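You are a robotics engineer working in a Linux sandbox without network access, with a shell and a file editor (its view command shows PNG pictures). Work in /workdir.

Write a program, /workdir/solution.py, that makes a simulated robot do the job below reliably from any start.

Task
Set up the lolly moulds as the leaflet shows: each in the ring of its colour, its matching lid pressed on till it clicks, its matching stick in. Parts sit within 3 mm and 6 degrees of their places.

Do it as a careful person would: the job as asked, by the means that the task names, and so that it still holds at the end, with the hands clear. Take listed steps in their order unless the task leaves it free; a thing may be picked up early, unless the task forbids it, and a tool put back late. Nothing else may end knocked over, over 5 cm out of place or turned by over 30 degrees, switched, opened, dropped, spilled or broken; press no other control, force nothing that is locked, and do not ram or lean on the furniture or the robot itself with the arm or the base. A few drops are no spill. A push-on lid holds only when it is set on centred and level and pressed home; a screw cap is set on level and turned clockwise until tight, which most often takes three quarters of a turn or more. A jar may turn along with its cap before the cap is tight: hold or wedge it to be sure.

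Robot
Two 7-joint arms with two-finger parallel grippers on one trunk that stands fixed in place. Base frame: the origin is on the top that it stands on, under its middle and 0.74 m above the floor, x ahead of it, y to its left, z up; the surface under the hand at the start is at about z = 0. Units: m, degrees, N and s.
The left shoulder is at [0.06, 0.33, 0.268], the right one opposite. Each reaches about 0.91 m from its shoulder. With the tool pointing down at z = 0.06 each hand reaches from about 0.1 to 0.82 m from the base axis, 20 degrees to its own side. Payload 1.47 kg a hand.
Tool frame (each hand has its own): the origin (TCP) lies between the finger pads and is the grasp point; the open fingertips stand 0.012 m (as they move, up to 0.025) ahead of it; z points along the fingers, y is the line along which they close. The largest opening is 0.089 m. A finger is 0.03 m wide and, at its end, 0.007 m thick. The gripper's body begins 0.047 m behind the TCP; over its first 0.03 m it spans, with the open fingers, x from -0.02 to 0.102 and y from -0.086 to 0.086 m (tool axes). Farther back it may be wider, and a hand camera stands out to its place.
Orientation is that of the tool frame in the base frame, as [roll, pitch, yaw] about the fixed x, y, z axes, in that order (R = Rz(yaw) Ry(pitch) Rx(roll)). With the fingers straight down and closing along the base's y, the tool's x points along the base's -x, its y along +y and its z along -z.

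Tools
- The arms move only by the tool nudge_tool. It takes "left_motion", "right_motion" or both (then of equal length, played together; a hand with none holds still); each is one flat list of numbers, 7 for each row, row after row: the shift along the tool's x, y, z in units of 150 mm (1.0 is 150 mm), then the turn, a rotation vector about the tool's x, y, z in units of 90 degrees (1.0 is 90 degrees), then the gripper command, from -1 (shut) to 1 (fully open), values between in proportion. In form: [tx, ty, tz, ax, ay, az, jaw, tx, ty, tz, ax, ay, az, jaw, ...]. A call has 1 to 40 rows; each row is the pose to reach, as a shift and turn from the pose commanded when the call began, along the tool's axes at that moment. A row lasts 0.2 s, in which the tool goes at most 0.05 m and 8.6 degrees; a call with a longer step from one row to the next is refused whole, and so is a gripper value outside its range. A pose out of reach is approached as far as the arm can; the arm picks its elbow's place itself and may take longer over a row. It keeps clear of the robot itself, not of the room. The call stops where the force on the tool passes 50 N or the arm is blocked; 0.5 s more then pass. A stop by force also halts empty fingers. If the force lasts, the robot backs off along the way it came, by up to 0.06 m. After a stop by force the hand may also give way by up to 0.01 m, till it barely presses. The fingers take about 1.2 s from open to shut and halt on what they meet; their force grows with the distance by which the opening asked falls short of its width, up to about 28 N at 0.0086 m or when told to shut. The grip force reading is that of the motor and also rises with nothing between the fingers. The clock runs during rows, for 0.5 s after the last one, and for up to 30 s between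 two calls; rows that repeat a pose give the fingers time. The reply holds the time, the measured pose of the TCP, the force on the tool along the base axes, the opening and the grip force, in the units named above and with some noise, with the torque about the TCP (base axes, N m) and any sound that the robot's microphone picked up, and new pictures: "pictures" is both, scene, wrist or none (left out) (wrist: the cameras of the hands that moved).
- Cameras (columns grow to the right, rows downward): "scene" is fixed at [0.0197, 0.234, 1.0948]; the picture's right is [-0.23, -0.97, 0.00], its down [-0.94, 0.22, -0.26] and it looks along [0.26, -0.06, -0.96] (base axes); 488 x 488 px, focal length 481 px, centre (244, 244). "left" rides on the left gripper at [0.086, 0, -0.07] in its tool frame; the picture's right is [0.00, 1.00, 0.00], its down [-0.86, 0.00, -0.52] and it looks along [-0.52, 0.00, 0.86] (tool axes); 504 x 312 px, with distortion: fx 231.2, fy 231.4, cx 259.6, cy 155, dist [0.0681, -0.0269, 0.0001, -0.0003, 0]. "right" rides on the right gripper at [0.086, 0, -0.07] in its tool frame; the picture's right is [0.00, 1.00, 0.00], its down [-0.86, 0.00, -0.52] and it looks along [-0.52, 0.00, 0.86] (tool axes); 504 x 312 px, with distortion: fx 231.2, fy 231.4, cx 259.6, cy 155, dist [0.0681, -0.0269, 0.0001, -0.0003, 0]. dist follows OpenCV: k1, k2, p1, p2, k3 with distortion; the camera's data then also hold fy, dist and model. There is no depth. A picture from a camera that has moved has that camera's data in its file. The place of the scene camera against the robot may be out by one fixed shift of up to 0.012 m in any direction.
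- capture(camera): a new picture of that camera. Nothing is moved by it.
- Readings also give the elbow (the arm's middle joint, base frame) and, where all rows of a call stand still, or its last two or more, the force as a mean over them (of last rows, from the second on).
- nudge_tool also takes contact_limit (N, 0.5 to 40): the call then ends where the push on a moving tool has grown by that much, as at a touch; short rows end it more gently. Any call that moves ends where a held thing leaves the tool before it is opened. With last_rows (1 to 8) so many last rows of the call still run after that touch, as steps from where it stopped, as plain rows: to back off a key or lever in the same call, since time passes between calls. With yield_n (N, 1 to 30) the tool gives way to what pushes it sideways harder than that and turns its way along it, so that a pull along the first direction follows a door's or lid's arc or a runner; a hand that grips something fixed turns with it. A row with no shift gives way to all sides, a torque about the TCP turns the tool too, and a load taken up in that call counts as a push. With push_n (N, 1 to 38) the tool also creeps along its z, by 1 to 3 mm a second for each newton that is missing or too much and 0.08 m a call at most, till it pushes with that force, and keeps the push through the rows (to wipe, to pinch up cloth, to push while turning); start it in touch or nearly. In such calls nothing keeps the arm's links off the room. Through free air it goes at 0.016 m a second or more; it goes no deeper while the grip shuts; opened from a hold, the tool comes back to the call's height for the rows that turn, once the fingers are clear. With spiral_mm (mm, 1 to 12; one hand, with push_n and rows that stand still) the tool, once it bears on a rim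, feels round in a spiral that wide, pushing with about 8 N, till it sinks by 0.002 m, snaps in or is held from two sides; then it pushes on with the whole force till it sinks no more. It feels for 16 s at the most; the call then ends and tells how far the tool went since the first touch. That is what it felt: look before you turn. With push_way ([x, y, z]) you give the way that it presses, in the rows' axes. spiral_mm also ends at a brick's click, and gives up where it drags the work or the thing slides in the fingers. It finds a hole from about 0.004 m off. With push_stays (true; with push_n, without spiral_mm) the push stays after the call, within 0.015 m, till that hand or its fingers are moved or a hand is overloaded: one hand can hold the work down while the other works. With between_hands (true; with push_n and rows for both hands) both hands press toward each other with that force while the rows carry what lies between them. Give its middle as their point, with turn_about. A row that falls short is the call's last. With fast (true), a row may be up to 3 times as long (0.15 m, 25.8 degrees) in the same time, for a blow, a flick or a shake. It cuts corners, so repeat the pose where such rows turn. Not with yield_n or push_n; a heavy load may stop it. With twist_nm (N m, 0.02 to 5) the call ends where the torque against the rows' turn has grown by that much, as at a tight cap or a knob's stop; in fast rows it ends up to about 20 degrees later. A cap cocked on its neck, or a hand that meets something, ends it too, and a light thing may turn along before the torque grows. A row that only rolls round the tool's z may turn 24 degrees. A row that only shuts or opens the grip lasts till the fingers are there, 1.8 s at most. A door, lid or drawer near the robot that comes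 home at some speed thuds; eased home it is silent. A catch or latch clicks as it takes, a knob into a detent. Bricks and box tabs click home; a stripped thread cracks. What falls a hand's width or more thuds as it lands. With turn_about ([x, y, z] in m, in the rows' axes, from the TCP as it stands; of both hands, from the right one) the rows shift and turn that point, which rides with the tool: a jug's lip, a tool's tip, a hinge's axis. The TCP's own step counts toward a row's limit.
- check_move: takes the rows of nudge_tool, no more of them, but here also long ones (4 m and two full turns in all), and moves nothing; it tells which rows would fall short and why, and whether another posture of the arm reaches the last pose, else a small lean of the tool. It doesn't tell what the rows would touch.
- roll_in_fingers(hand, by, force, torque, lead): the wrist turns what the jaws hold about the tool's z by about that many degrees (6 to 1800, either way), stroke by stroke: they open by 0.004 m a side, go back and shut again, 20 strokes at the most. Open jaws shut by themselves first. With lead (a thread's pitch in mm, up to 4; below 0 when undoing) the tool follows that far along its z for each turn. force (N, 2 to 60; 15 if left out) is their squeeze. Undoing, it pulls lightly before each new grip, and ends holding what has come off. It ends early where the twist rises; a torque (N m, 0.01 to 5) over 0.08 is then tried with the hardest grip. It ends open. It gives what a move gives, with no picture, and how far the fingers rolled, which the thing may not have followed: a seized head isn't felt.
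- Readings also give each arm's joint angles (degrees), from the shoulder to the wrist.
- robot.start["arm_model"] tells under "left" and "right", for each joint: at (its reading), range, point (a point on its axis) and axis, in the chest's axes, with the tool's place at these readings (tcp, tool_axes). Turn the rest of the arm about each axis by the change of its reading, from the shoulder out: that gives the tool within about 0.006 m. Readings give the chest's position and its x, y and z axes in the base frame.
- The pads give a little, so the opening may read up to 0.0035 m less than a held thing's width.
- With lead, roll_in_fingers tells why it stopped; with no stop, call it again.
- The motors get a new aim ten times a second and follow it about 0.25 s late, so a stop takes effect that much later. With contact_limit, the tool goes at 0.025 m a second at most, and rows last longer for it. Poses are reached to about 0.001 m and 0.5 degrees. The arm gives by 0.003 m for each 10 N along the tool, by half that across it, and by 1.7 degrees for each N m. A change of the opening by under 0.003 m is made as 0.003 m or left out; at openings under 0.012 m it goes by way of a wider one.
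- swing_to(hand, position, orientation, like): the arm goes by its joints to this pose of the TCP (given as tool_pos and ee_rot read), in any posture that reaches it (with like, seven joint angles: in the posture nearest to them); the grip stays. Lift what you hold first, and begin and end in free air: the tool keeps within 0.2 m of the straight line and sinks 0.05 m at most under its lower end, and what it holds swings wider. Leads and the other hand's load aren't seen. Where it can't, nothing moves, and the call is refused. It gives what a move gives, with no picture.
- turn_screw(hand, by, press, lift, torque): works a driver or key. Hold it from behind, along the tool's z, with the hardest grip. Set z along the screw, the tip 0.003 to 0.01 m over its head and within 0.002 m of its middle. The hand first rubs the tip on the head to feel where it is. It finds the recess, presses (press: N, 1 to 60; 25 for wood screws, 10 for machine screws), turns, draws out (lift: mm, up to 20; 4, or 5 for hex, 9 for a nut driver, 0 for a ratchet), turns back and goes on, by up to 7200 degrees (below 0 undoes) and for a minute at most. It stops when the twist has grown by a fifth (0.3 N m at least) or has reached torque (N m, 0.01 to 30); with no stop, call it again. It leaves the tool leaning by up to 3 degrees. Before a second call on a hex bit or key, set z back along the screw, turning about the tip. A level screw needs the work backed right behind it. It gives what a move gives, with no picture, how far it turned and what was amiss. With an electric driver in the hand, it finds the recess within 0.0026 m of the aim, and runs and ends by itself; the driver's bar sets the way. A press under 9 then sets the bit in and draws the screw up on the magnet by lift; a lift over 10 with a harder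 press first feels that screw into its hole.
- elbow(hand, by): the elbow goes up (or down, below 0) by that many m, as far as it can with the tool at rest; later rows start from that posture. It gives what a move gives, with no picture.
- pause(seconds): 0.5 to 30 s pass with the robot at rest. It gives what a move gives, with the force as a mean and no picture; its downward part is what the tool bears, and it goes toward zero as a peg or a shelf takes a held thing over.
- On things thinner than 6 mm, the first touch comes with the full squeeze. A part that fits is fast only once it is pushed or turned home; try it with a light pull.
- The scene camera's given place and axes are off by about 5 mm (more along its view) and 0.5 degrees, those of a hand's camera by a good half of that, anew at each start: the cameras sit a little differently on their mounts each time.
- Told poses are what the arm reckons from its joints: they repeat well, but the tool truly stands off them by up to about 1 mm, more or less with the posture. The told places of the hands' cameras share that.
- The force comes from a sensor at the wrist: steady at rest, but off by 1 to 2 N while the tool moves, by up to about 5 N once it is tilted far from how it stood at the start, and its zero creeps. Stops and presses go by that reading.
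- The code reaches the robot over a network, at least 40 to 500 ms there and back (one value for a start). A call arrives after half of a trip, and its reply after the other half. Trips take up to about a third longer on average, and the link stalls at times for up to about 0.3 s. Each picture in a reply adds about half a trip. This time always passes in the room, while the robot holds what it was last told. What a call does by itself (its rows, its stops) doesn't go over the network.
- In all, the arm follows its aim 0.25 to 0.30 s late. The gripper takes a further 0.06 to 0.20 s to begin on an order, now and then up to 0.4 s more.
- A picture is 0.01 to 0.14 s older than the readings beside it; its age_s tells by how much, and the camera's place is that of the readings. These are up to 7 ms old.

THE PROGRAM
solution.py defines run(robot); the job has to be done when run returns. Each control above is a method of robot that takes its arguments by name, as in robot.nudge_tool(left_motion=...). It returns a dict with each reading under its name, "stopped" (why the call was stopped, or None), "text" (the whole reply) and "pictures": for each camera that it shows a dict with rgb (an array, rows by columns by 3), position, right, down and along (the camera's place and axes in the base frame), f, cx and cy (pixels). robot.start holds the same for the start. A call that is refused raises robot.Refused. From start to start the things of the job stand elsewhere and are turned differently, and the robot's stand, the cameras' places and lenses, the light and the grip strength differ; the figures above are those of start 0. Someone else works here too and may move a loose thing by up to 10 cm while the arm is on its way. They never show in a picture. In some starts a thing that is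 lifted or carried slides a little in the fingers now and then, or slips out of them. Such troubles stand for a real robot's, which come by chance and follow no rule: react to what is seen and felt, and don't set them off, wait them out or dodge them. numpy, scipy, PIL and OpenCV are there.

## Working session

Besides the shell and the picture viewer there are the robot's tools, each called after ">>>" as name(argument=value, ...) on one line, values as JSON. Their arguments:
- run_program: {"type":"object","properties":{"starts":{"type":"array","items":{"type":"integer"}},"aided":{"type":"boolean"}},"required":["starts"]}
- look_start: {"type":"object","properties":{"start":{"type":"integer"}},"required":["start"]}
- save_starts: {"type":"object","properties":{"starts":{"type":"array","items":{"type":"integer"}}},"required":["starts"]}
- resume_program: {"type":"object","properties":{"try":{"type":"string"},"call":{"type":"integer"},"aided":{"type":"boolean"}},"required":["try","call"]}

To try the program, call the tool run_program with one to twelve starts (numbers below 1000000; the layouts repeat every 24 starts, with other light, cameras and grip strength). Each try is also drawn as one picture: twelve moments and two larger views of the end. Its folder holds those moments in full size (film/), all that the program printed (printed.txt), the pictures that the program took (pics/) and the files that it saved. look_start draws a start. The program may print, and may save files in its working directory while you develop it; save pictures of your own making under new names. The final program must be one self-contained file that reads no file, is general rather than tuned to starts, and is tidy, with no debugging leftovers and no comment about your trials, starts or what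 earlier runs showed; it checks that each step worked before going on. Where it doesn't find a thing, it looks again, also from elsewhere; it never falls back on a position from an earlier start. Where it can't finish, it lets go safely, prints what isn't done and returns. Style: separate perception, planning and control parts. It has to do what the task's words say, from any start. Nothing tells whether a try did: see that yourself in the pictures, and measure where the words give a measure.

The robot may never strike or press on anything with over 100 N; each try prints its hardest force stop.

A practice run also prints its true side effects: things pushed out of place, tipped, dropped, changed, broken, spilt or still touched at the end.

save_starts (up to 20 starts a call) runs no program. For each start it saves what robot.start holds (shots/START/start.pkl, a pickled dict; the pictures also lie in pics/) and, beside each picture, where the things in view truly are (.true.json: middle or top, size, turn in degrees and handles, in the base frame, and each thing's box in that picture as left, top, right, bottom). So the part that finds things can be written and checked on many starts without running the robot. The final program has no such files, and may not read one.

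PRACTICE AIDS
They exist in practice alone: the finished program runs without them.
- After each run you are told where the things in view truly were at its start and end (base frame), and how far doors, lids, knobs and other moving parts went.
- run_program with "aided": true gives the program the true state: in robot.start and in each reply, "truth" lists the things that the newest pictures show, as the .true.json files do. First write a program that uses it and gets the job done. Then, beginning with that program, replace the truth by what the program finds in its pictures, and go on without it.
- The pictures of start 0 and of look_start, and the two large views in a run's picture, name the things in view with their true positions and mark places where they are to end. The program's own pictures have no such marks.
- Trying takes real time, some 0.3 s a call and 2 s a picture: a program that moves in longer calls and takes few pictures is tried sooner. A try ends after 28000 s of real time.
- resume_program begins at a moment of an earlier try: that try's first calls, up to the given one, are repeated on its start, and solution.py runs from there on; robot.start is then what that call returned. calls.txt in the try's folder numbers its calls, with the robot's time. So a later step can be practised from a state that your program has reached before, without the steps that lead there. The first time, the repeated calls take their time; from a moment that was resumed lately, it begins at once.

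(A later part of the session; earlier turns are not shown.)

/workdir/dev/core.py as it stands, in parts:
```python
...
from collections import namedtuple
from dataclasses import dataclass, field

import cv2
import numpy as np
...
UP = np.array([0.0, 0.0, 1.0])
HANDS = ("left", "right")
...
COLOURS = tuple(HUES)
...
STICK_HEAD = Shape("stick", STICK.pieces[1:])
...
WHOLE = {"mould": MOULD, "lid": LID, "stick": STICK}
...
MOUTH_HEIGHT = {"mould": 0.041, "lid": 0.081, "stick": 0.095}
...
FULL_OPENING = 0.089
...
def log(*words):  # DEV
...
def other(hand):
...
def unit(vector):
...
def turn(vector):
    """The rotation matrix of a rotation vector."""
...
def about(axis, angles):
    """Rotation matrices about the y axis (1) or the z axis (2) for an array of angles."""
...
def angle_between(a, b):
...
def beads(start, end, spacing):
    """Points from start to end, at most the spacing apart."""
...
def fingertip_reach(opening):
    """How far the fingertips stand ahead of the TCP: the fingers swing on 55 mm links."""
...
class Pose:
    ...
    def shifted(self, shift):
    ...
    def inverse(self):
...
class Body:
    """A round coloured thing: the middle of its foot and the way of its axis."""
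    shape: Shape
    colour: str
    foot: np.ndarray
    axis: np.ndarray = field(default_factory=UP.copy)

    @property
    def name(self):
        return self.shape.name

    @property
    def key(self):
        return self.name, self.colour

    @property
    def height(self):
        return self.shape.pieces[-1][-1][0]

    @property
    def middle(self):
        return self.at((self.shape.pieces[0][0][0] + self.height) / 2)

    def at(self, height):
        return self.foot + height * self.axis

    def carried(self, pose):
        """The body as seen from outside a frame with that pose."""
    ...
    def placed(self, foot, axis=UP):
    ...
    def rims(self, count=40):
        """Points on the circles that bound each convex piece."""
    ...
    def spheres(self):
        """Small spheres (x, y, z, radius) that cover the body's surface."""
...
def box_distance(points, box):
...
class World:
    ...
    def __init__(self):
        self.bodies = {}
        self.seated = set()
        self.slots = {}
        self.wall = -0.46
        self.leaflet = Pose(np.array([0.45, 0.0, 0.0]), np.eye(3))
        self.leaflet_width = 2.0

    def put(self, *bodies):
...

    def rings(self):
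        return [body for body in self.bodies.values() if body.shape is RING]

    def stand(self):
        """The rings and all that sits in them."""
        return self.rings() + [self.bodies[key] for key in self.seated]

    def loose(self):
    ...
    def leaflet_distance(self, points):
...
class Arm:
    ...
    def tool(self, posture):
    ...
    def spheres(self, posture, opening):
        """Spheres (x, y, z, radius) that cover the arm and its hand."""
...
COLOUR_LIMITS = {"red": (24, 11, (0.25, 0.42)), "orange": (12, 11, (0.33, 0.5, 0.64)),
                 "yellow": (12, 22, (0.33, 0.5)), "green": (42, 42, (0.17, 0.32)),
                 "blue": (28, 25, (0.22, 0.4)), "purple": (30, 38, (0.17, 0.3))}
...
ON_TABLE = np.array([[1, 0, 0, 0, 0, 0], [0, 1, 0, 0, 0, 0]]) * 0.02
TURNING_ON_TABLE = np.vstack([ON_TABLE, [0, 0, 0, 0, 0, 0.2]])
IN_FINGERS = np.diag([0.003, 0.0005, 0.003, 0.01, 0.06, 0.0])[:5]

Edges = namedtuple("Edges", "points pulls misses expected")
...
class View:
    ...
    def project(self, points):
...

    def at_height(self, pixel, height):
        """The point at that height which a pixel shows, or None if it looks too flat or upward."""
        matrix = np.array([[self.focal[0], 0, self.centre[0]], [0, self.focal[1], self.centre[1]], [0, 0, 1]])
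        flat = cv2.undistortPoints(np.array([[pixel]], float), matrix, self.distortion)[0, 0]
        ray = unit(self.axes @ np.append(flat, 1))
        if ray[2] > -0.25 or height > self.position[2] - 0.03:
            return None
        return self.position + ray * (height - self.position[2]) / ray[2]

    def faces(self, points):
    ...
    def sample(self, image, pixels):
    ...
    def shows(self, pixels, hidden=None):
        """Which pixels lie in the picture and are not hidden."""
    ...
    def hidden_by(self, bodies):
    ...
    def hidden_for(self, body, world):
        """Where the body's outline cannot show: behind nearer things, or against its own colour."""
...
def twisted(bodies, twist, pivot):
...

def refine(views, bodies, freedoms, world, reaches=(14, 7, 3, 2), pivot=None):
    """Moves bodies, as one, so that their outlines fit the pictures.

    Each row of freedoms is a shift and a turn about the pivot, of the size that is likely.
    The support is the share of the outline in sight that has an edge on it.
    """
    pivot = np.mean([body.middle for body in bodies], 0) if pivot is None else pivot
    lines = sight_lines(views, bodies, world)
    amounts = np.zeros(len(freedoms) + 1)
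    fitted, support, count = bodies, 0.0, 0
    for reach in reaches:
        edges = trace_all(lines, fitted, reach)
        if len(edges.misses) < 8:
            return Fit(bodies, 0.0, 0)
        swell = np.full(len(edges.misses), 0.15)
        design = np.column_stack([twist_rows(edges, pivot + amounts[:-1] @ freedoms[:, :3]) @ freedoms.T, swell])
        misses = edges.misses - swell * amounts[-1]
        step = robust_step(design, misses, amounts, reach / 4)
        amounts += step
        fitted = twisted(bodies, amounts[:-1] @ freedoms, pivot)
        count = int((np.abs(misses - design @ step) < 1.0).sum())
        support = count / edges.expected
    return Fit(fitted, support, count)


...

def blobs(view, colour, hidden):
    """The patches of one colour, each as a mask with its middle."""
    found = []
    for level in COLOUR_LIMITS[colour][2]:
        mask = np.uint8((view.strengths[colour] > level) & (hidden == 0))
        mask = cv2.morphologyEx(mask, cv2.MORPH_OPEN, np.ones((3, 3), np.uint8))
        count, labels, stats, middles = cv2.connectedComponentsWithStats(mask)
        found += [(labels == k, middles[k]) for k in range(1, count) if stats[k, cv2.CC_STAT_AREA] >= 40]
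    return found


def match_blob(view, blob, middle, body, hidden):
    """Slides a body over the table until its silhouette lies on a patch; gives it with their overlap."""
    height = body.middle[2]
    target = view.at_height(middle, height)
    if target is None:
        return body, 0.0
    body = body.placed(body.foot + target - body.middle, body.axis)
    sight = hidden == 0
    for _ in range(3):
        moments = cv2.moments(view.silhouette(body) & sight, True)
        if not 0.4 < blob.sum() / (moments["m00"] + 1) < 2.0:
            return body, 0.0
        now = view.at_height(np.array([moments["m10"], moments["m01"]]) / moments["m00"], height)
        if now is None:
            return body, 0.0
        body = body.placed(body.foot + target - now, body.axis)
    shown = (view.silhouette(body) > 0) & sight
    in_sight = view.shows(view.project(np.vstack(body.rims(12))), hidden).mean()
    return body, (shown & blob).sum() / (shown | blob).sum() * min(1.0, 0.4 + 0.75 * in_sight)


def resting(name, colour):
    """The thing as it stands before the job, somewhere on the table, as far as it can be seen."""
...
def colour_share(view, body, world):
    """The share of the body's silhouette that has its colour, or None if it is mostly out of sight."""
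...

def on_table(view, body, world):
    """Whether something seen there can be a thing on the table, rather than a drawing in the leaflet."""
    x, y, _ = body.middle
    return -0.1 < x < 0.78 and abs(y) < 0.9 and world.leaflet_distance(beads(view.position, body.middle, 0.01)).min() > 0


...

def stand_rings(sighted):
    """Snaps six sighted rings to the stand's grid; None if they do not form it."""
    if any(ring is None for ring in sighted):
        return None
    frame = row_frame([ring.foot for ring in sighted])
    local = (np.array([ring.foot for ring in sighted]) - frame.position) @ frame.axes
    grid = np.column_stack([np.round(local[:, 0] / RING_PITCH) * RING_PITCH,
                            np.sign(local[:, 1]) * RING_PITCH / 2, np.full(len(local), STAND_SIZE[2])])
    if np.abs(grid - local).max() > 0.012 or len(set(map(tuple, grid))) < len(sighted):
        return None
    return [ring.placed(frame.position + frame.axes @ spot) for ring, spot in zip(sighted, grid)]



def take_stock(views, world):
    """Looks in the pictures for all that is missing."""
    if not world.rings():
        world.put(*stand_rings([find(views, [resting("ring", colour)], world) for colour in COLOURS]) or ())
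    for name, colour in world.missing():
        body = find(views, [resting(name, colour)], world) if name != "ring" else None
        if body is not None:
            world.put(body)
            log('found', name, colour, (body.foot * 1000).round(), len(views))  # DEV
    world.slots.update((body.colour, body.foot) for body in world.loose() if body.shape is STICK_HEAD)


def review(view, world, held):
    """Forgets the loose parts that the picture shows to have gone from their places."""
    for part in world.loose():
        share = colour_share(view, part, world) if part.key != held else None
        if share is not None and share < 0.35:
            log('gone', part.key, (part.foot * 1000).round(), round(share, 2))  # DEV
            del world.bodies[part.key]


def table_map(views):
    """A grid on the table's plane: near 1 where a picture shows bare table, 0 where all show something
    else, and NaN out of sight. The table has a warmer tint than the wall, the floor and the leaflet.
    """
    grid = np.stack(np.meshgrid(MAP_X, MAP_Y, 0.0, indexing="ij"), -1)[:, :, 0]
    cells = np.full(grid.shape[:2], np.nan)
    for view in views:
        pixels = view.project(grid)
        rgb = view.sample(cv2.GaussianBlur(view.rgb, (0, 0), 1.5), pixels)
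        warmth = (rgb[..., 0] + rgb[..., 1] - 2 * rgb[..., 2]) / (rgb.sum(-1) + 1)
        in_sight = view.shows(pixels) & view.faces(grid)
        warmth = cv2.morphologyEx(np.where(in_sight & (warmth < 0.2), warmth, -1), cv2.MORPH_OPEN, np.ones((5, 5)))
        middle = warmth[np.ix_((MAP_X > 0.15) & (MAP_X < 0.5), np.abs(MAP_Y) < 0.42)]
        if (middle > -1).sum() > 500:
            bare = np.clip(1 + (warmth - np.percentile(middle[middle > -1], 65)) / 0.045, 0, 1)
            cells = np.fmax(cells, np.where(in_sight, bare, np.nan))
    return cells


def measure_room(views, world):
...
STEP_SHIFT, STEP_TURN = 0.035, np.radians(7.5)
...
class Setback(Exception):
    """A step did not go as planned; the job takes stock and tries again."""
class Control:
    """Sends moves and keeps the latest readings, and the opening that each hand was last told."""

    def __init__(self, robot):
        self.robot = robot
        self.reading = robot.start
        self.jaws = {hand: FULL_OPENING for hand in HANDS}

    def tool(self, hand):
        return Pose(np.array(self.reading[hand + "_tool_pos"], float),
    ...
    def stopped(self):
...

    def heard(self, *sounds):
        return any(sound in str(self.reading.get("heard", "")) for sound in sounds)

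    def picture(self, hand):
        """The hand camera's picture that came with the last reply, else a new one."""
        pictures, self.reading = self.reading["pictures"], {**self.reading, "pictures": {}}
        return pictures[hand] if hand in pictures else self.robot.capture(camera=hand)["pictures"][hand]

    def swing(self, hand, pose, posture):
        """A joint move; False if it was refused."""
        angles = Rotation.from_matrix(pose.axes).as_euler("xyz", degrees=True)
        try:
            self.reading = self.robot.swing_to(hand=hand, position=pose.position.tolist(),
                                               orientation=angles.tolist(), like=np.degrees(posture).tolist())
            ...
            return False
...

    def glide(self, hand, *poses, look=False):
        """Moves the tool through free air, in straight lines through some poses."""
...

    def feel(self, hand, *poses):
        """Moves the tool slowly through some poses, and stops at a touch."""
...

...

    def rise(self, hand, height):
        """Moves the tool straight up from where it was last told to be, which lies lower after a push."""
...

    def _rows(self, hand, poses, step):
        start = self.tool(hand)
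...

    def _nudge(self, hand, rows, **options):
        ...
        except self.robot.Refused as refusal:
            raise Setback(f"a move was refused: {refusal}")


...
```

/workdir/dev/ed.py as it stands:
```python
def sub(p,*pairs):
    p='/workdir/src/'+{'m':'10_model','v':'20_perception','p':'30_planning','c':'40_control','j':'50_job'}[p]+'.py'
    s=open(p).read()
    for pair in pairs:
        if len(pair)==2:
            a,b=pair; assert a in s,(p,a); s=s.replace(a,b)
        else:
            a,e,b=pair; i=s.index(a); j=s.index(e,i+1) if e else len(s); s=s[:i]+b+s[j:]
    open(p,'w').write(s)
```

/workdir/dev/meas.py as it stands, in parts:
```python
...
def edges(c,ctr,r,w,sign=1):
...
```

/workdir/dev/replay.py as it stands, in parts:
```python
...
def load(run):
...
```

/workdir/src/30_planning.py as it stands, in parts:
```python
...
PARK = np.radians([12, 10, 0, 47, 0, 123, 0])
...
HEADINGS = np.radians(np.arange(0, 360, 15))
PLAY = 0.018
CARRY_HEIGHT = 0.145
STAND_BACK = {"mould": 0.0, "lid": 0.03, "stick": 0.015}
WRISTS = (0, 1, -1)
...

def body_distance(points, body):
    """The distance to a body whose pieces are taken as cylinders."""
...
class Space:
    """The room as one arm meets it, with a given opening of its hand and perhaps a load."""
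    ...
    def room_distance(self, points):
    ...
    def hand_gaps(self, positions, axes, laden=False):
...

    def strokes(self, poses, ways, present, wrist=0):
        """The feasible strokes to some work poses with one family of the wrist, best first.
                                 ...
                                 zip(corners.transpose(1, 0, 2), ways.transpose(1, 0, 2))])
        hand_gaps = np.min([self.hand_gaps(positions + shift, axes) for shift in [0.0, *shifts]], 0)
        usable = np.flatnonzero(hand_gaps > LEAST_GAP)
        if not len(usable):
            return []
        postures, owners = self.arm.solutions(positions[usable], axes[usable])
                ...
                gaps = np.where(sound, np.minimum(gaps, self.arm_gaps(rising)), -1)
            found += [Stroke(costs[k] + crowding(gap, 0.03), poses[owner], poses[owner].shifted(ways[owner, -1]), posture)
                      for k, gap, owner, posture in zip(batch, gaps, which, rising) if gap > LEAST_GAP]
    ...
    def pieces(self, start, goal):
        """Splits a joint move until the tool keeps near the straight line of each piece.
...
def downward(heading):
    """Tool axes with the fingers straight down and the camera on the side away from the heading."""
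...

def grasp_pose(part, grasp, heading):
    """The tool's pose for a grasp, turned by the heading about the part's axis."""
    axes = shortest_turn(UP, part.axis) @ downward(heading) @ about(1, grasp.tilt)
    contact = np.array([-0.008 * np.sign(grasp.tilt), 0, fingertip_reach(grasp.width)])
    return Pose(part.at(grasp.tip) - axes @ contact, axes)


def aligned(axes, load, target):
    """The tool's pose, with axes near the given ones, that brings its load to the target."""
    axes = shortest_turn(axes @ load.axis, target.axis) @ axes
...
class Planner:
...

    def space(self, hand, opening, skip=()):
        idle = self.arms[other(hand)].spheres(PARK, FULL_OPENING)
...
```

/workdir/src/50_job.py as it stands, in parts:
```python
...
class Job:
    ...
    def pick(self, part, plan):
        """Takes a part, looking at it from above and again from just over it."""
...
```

```bash
cd /workdir/dev && cp -r ../src ../src_013 && python3 - <<'E'
from ed import sub
# ---------------- model
sub('m',('''    def at(self, height):''','''    @property
    def tilt(self):
        return angle_between(self.axis, UP)

    @property
    def lowest(self):
        return np.vstack(self.rims())[:, 2].min()

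    def at(self, height):'''),
('''        self.seated = set()
        self.slots = {}
''','''        self.seated = set()
        self.slots = {}
        self.strays = {}
'''),
('''    def rings(self):''','''    def lose(self, body):
        """Notes that a part has left its known place, and must be looked for near it."""
        self.bodies.pop(body.key, None)
        self.seated.discard(body.key)
        self.strays[body.key] = body.middle

    def rings(self):'''),
('''    def stand(self):''','''    def note_slot(self, stick):
        """Notes where a stick stands in the holder. If it stands elsewhere than before, so does the holder."""
        shift = stick.foot - self.slots.setdefault(stick.colour, stick.foot)
        for colour in self.slots if np.linalg.norm(shift) > 0.01 else [stick.colour]:
            self.slots[colour] = self.slots[colour] + shift

    def stand(self):'''))
# ---------------- perception
sub('v',('''    def at_height(self, pixel, height):''','''        if ray[2] > -0.25''','''    def rays(self, pixels):
        matrix = np.array([[self.focal[0], 0, self.centre[0]], [0, self.focal[1], self.centre[1]], [0, 0, 1]])
        flat = cv2.undistortPoints(np.array(pixels, float).reshape(-1, 1, 2), matrix, self.distortion)[:, 0]
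        return unit(np.column_stack([flat, np.ones(len(flat))]) @ self.axes.T)

    def at_height(self, pixel, height):
        """The point at that height which a pixel shows, or None if it looks too flat or upward."""
        ray = self.rays(pixel)[0]
'''),
('''IN_FINGERS = np.diag([0.003, 0.0005, 0.003, 0.01, 0.06, 0.0])[:5]
''','''IN_FINGERS = np.diag([0.001, 0.0005, 0.004, 0.01, 0.04, 0.0])[:5]
ANYHOW = np.diag([0.005] * 3 + [0.15] * 3)
'''),
('''def blobs(view, colour, hidden):''','''def match_blob''','''def blobs(view, colour, hidden, level):
    """The patches of one colour, each as a mask with its middle."""
    mask = np.uint8((view.strengths[colour] > level) & (hidden == 0))
    mask = cv2.morphologyEx(mask, cv2.MORPH_OPEN, np.ones((3, 3), np.uint8))
    count, labels, stats, middles = cv2.connectedComponentsWithStats(mask)
    return [(labels == k, middles[k]) for k in range(1, count) if stats[k, cv2.CC_STAT_AREA] >= 40]


def hidden_by_kin(view, colour, world):
    """Where the robot or a known thing of that colour is in the picture."""
    return view.hidden_by([body for body in world.bodies.values() if body.colour == colour])


'''),
('''def on_table(view, body, world):''','''def stand_rings''','''def on_table(view, point, world):
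    """Whether something seen there can be a thing on the table, rather than a drawing in the leaflet."""
    x, y, z = point
    return (-0.25 < x < 0.78 and abs(y) < 0.9 and -0.01 < z < 0.15
            and world.leaflet_distance(beads(view.position, point, 0.01)).min() > 0)


def find(views, models, world):
    """Of some upright things of one colour, the one that the pictures bear out best, at its place; or None."""
    colour, sightings = models[0].colour, []
    for index, view in enumerate(views):
        hidden = hidden_by_kin(view, colour, world)
        for level in COLOUR_LIMITS[colour][2]:
            for (blob, middle), model in product(blobs(view, colour, hidden, level), models):
                body, overlap = match_blob(view, blob, middle, model, hidden)
                if overlap > 0.55 and on_table(view, body.middle, world):
                    sightings.append((overlap, index, body))
    best, most = None, 0.2
    for own, _, body in sightings:
        evidence = 0.01 * own
        for index, view in enumerate(views):
            overlaps = [overlap for overlap, where, same in sightings if where == index
                        and same.shape is body.shape and np.linalg.norm(same.foot - body.foot) < 0.015]
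            if overlaps:
                evidence += max(overlaps) - 0.55
            else:
                share = colour_share(view, body, world)
                evidence -= 0.12 if share is not None and share < 0.3 else 0.0
        if evidence > most:
            best, most = body, evidence
    return best


'''),
('''

def take_stock(views, world):''','''def table_map''','''
def take_stock(views, world):
    """Looks in the pictures for all that is missing and stands upright."""
    if not world.rings():
        world.put(*stand_rings([find(views, [resting("ring", colour)], world) for colour in COLOURS]) or ())
    for colour in COLOURS:
        models = [resting(name, colour) for name in WHOLE if (name, colour) not in world.bodies]
        while models and (body := find(views, models, world)):
            models = [model for model in models if model.shape is not body.shape]
            world.put(body)
            if body.shape is STICK_HEAD:
                world.note_slot(body)
            log('found', body.key, (body.foot * 1000).round(), len(views))  # DEV


def review(view, world, held):
    """Brings the places of the loose parts up to date with a picture; True if one is seen to have moved."""
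    parts = [part for part in world.loose() if part.key != held]
    for part in parts:
        share = colour_share(view, part, world)
        if share is not None and share < 0.55:
            log('gone', part.key, (part.foot * 1000).round(), round(share, 2))  # DEV
            world.lose(part)
    take_stock([view], world)
    return any(np.linalg.norm(world.bodies.get(part.key, part).foot - part.foot) > 0.008 for part in parts)


def crossings(views, patches, world):
    """The points over the table where the sight lines to patches in two pictures meet."""
    lines = [(view, view.rays(middle)[0]) for view, found in zip(views, patches) for _, middle in found]
    points = []
    for (one, ray), (another, other_ray) in combinations(lines, 2):
        if one is not another and angle_between(ray, other_ray) > 0.15:
            far = np.linalg.lstsq(np.column_stack([ray, -other_ray]), another.position - one.position, rcond=None)[0]
            near, other_near = one.position + far[0] * ray, another.position + far[1] * other_ray
            point = (near + other_near) / 2
            if (np.linalg.norm(near - other_near) < 0.02 and on_table(one, point, world)
                    and all(np.linalg.norm(point - known) > 0.025 for known in points)):
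                points.append(point)
    return points


def probes(views, patches, body, world):
    """Sight lines through the patches near a body and through a band round them.

    Gives their origins, their ways and weights that add up to 1 inside the patches and to -1 outside.
    """
    origins, ways, signs = [np.zeros((0, 3))], [np.zeros((0, 3))], []
    for view, found in zip(views, patches):
        mask = np.zeros_like(view.hidden)
        for blob, middle in found:
            if np.linalg.norm(np.cross(body.middle - view.position, view.rays(middle)[0])) < 0.055:
                mask |= blob
        if mask.any():
            away = cv2.distanceTransform(1 - mask, cv2.DIST_L2, 3)
            for sign, area in ((1, mask), (-1, (away > 1) & (away < 7) & (view.hidden_for(body, world) == 0))):
                pixels = np.argwhere(area)[:, ::-1]
                pixels = pixels[np.random.default_rng(0).permutation(len(pixels))[:130]]
                if len(pixels):
                    origins.append(np.tile(view.position, (len(pixels), 1)))
                    ways.append(view.rays(pixels))
                    signs += [sign] * len(pixels)
    signs = np.array(signs)
    return np.vstack(origins), np.vstack(ways), signs / np.where(signs > 0, (signs > 0).sum(), (signs < 0).sum())


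def pierced(shape, feet, axes, origins, ways):
    """For each pose of a shape, which of some lines pass through it."""
    slope = axes @ ways.T + 1e-9
    start = axes @ origins.T - (feet * axes).sum(1)[:, None]
    along = (origins * ways).sum(1) - feet @ ways.T
    square = (origins ** 2).sum(1) - 2 * feet @ origins.T + (feet ** 2).sum(1)[:, None]
    nearest = start + slope * (start * slope - along) / np.maximum(1 - slope ** 2, 1e-9)
    inside = np.zeros(slope.shape, bool)
    for piece in shape.pieces:
        heights, radii = np.array(piece).T
        height = np.clip(nearest, heights[0], heights[-1])
        far = (height - start) / slope
        inside |= square + far * (2 * along + far) - height ** 2 < np.interp(height, heights, radii) ** 2
    return inside


def fit_anyhow(body, origins, ways, weights):
    """The pose near the body's middle that fills the patches best, by ever finer random trials, with its score."""
    random, half = np.random.default_rng(0), body.height / 2
    middles = body.middle + 0.006 * random.normal(size=(1200, 3))
    axes = unit(random.normal(size=(1200, 3)))
    if body.name == "stick":
        middles -= 0.018 * axes
    for spread in 0.7 ** np.arange(9):
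        scores = pierced(body.shape, middles - half * axes, axes, origins, ways) @ weights
        best = np.argsort(-scores)[:30]
        fitted, score = body.placed(middles[best[0]] - half * axes[best[0]], axes[best[0]]), scores[best[0]]
        steps = spread * random.normal(size=(2, 420, 3)) * (np.arange(420) >= 30)[:, None]
        middles, axes = np.tile(middles[best], (14, 1)) + 0.005 * steps[0], unit(np.tile(axes[best], (14, 1)) + 0.25 * steps[1])
    return fitted, score


def neck_shows(views, lid):
    """Whether the dark hole of a lid's neck is where this pose has it."""
    ratios = []
    for view in views:
        spots = np.vstack([lid.at(lid.height), lid.at(0.014) + 0.7 * (lid.rims(12)[0][:12] - lid.foot)])
        if view.faces(spots).all() and view.shows(view.project(spots)).all():
            brightness = view.sample(view.rgb, view.project(spots)).sum(-1).ravel()
            ratios.append(brightness[0] / (np.median(brightness[1:]) + 1))
    log('neck', np.round(ratios, 2))  # DEV
    return bool(ratios) and np.median(ratios) < 0.62


def facing(views, lid):
    """A lid's outline is alike from both sides; the hole in its neck tells which side is up."""
    turned = lid.placed(lid.at(0.014), -lid.axis)
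    upper, lower = (lid, turned) if lid.axis[2] > 0 else (turned, lid)
    if abs(lid.axis[2]) < 0.5:
        return lid
    return upper if neck_shows(views, upper) else lower


def find_anyhow(views, key, world):
    """A part in whatever pose it has come to rest, from pictures taken at several places; or None."""
    name, colour = key
    upright = find(views, [resting(name, colour)], world)
    if upright is not None:
        fit = refine(views, [upright], ON_TABLE, world)
        log('upright', key, (fit.bodies[0].foot * 1000).round(), round(fit.support, 2), fit.count)  # DEV
        if fit.support > 0.8:
            return fit.bodies[0]
    model, best, most = Body(WHOLE[name], colour, np.zeros(3)), None, 0.6
    for level in COLOUR_LIMITS[colour][2]:
        patches = [blobs(view, colour, hidden_by_kin(view, colour, world), level) for view in views]
        for point in crossings(views, patches, world)[:6]:
            body = model.placed(point - model.middle)
            body, score = fit_anyhow(body, *probes(views, patches, body, world))
            log('anyhow', key, level, (body.middle * 1000).round(), round(np.degrees(body.tilt)), round(score, 2))  # DEV
            if score > most:
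                best, most = body, score
    if best is not None:
        best = refine(views, [best], ANYHOW, world, (4, 2, 2)).bodies[0]
        best = facing(views, best) if name == "lid" else best
        best = best.placed(best.middle - best.height / 2 * UP) if best.tilt < 0.06 else best
        best = best.placed(best.foot - best.lowest * UP, best.axis) if best.lowest < 0.003 else best
        log('fallen', key, (best.middle * 1000).round(1), best.axis.round(2), round(np.degrees(best.tilt)))  # DEV
    return best


def find_stand(views, world):
    """Moves the stand to where the colours of its rings, moulds and lids show best, up to a hand's length away."""
    middle = np.mean([ring.foot for ring in world.rings()], 0)
    steps, yaws = np.arange(-0.12, 0.121, 0.008), np.radians(np.arange(-36, 37, 6))
    trials = np.array([(x, y, 0, 0, 0, yaw) for x, y, yaw in product(steps, steps, yaws)])
    scores = np.zeros(len(trials))
    for colour in COLOURS:
        top = world.bodies[next((name, colour) for name in ("lid", "mould", "ring")
                                if name == "ring" or (name, colour) in world.seated)]
        centre = top.at(top.shape.pieces[0][-1][0])
        points = centre + 0.85 * (top.rims(8)[0][-8:] - centre) - middle
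        points = points @ about(2, trials[:, 5]).transpose(0, 2, 1) + middle + trials[:, None, :3]
        for view in views:
            pixels = view.project(points)
            strengths = view.sample(cv2.blur(view.strengths[colour], (5, 5)), pixels)
            scores += (np.minimum(strengths, 0.4) * view.shows(pixels)).mean(1)
    fit = refine(views, twisted(world.stand(), trials[scores.argmax()], middle), TURNING_ON_TABLE, world, (10, 5, 2))
    log('stand search', (trials[scores.argmax()] * 1000).round(), round(fit.support, 2), fit.count)  # DEV
    if fit.support > 0.6:
        world.put(*fit.bodies)


'''),
("swell = np.full(len(edges.misses), 0.15)","swell = np.full(len(edges.misses), blur)"),
("reaches=(14, 7, 3, 2), pivot=None):","reaches=(14, 7, 3, 2), pivot=None, blur=0.15):"),
("    The support is the share","    The blur is by how many pixels all outlines may be swollen.\n    The support is the share"))
sub('m',("from dataclasses import dataclass, field\n","from dataclasses import dataclass, field\nfrom itertools import combinations, product\n"))
# ---------------- planning
sub('p',('''STAND_BACK =''','''def body_distance''','''STAND_BACK = {"mould": 0.0, "lid": 0.03, "stick": 0.035}
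WRISTS = (0, 1, -1)
# How far from upright a part may be let go on the table, in degrees: it then stands, or lies ready for another turn.
RELEASE_TILTS = {"mould": (0, 85), "lid": (0, 25, 40, 55, 90), "stick": ()}

# A grasp: how high on the part's axis the fingertips cross it, how wide the part is there, how far the tool
# is tilted against the axis, how far toward the fingers' lower corner and behind their ends the crossing lies,
# and whether the part can be seated when held so.
Grasp = namedtuple("Grasp", "tip width tilt aside depth seats")
Plan = namedtuple("Plan", "cost hand grasp wrist")

# A stroke is the tool's way between a work pose and a posture over it, as a list of shifts from the work pose.
Stroke = namedtuple("Stroke", "cost work way posture")


def either_way(*degrees):
    return [sign * np.radians(angle) for angle in degrees for sign in (1, -1)]


GRASPS = {
    "mould": [Grasp(0.056, 0.042, tilt, 0.0, 0.0, True) for tilt in [0.0, *either_way(20, 35, 45, 58, 125, 140)]],
    "lid": [Grasp(0.0147 + 0.007 * abs(np.sin(tilt)), 0.016, tilt, 0.008, 0.0, tilt == 0)
            for tilt in [0.0, *either_way(12, 22, 35, 45)]]
    + [Grasp(0.007, 0.048, tilt, 0.0, 0.004, False) for tilt in either_way(35, 50, 65, 80, 95, 110, 125, 140)],
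    "stick": [Grasp(0.072, 0.013, 0.0, 0.0, 0.0, True)]
    + [Grasp(0.080, 0.013, tilt, 0.007, 0.0, True) for tilt in either_way(20, 35, 45, 55, 65)]}


'''),
('''    def strokes(self, poses, ways, present, wrist=0):''','''    def strokes(self, poses, ways, present, wrist=0):'''),
('''        hand_gaps = np.min([self.hand_gaps(positions + shift, axes) for shift in [0.0, *shifts]], 0)
''','''        hand_gaps = np.min([self.hand_gaps(positions + shift, axes) for shift in [0.0, *shifts]], 0)
        for shift in shifts[2:]:
            hand_gaps[self.hand_gaps(positions + shift, axes, laden=True) < 0] = 0
'''),
("poses[owner], poses[owner].shifted(ways[owner, -1]), posture)","poses[owner], ways[owner], posture)"),
('''def grasp_pose(part, grasp, heading):''','''def aligned''','''def grasp_pose(part, grasp, heading):
    """The tool's pose for a grasp, turned by the heading about the part's axis. At 0 the fingers close level."""
    frame = about(2, np.arctan2(part.axis[1], part.axis[0])) @ about(1, part.tilt)
    axes = frame @ downward(heading) @ about(1, grasp.tilt)
    aside = grasp.aside * np.clip(-axes[2, 0] / 0.2, -1, 1)
    return Pose(part.at(grasp.tip) - axes @ [aside, 0, fingertip_reach(grasp.width) - grasp.depth], axes)


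'''),
('''    def space(self, hand, opening, skip=()):''',None,'''    def space(self, hand, opening, load=None, skip=()):
        idle = self.arms[other(hand)].spheres(PARK, FULL_OPENING)
        return Space(self.world, self.arms[hand], idle, opening, load, skip)

    def picks(self, hand, part, grasp, wrist):
        """Strokes that take the part. They lead back along the tool, then up."""
        poses = [grasp_pose(part, grasp, heading) for heading in HEADINGS]
        poses = [pose for pose in poses if pose.axes[2, 2] < -0.42 and abs(pose.axes[2, 1]) < 0.3]
        if not poses:
            return []
        points, ways = np.vstack(part.rims(12)) - part.at(grasp.tip), []
        for pose in poses:
            back = -pose.axes[:, 2]
            rise = max(0.01, CARRY_HEIGHT - part.lowest - 0.075 * back[2])
            ways.append([min(0.06, (points @ back).max() + 0.01) * back, 0.075 * back, 0.075 * back + rise * UP])
        space = self.space(hand, grasp.width + PLAY, part.carried(poses[0].inverse()), {part.key})
        return space.strokes(poses, ways, self.posture_of(hand), wrist)

    def placings(self, hand, load, grasp, wrist, target):
        """Strokes that set the load down. At their top the hand stands back, so that the camera sees past the load."""
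        level = aligned(downward(0.0), load, target)
        pivot = target.middle
        poses = [Pose(pivot + spin @ (level.position - pivot), spin @ level.axes) for spin in about(2, HEADINGS)]
        ways = [[approach_height(target) * UP, (approach_height(target) + 0.012) * UP,
                 (CARRY_HEIGHT - target.lowest) * UP + STAND_BACK[load.name] * unit(np.cross(pose.axes[:, 1], UP))]
                for pose in poses]
        skip = {load.key} | {(name, load.colour) for name in WHOLE if (name, load.colour) in self.world.seated}
        return self.space(hand, grasp.width + PLAY, load, skip).strokes(poses, ways, self.posture_of(hand), wrist)

    def direct(self, part, active=None):
        """The best plan to pick a part and seat it with one hand, or None. A laden wrist does not roll over."""
        seat = self.world.seat(part)
        for grasp in (grasp for grasp in GRASPS[part.name] if grasp.seats):
            plans = []
            for wrist in WRISTS:
                for hand in HANDS:
                    picks = self.picks(hand, part, grasp, wrist)
                    placings = picks and self.placings(hand, part.carried(picks[0].work.inverse()), grasp, wrist, seat)
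                    if placings:
                        cost = picks[0].cost + placings[0].cost + 0.8 * (hand != active)
                        plans.append(Plan(cost, hand, grasp, wrist))
                if plans and min(plans).cost < 6:
                    break
            if plans:
                return min(plans)
        return None

    def free_spots(self, key):
        """Places on the table with room for a part, the roomiest first."""
        space = self.space(HANDS[0], 0.0, skip={key})
        spots = np.array([(x, y, 0.0) for x in np.arange(0.2, 0.53, 0.02) for y in np.arange(-0.55, 0.56, 0.02)])
        room = np.min([space.room_distance(spots)] + [box_distance(spots, box) for box in space.boxes]
                      + [body_distance(spots + 0.007 * UP, body) for body in space.bodies], 0)
        scores = np.minimum(room, 0.1) - 0.1 * np.linalg.norm(spots - [0.35, 0, 0], axis=1)
        chosen = []
        for index in np.argsort(-scores):
            if room[index] > 0.045 and all(np.linalg.norm(spots[index] - spot) > 0.08 for spot in chosen):
                chosen.append(spots[index])
        return chosen[:10]

    def stopover(self, hand, load, grasp, wrist, tilt):
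        """Strokes that let the load go on the table, at that tilt, at a place from where it can be seated."""
        axes = downward(0.0) @ about(1, np.sign(grasp.tilt) * (abs(grasp.tilt) - tilt))
        hanging = load.carried(Pose(np.zeros(3), axes)) if tilt else load.placed(np.zeros(3))
        if abs(grasp.tilt) - tilt > np.radians(66):
            return []
        for spot in self.free_spots(load.key):
            target = hanging.placed(hanging.foot + spot - [*hanging.middle[:2], hanging.lowest], hanging.axis)
            strokes = self.placings(hand, load, grasp, wrist, target)
            if strokes and self.direct(load.placed(spot)):
                return strokes
        return []

    def choose(self, part, active):
        """A plan that seats the part, or else leaves it more upright or easier to get at; None if there is neither."""
        plan = self.direct(part, active)
        if plan is not None:
            return plan
        picks = [(Plan(stroke.cost + 4 * abs(grasp.tilt), hand, grasp, wrist), stroke.work)
                 for grasp, hand, wrist in product(GRASPS[part.name], HANDS, WRISTS)
                 for stroke in self.picks(hand, part, grasp, wrist)[:1]]
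        for tilt in np.radians(RELEASE_TILTS[part.name]):
            for plan, work in sorted(picks, key=lambda pick: pick[0].cost)[:8] if tilt <= max(0, part.tilt - 0.5) else ():
                if self.stopover(plan.hand, part.carried(work.inverse()), plan.grasp, plan.wrist, tilt):
                    return plan
        return None


def approach_height(target):
    """How far over the target a load still hangs free of its seat."""
    return (MOUTH_HEIGHT[target.name] - target.foot[2] if target.lowest > 0.003 else 0.004) + 0.008
'''))
# ---------------- control
sub('c',('''        self.jaws = {hand: FULL_OPENING for hand in HANDS}
''','''        self.jaws = {hand: FULL_OPENING for hand in HANDS}
        self.clicks = 0
'''),
('''    def heard(self''','''    def swing''','''    def picture(self, hand):
        return self.robot.capture(camera=hand)["pictures"][hand]

    def wait(self):
        self.reading = self.robot.pause(seconds=1.0)

'''),
('''    def glide(self''','''    def feel''','''    def glide(self, hand, *poses):
        """Moves the tool through free air, in straight lines through some poses.

        Rows count from the pose last commanded, which a push leaves off the true one; a second move makes up for that.
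        """
        for way in (poses, poses[-1:]):
            self._nudge(hand, self._rows(hand, way, STEP_SHIFT))
            log('glide err', ((self.tool(hand).position - poses[-1].position) * 1000).round(1), np.degrees(Rotation.from_matrix(self.tool(hand).axes @ poses[-1].axes.T).as_rotvec()).round(1))  # DEV
            if self.stopped():
                raise Setback(self.stopped())
            if np.linalg.norm(self.tool(hand).position - poses[-1].position) < 0.006:
                return
        raise Setback("a move fell short")

'''),
('''    def rise(self''','''    def _rows''',''),
('''            raise Setback(f"a move was refused: {refusal}")''','''            raise Setback(f"a move was refused: {refusal}")
        self.clicks += any(sound in str(self.reading.get("heard")) for sound in ("snap", "click"))'''),
('''    """Sends moves and keeps the latest readings, and the opening that each hand was last told."""''','''    """Sends moves. Keeps the latest readings, the opening that each hand was last told and a count of clicks."""'''))
E
```

```text
(no output)
```

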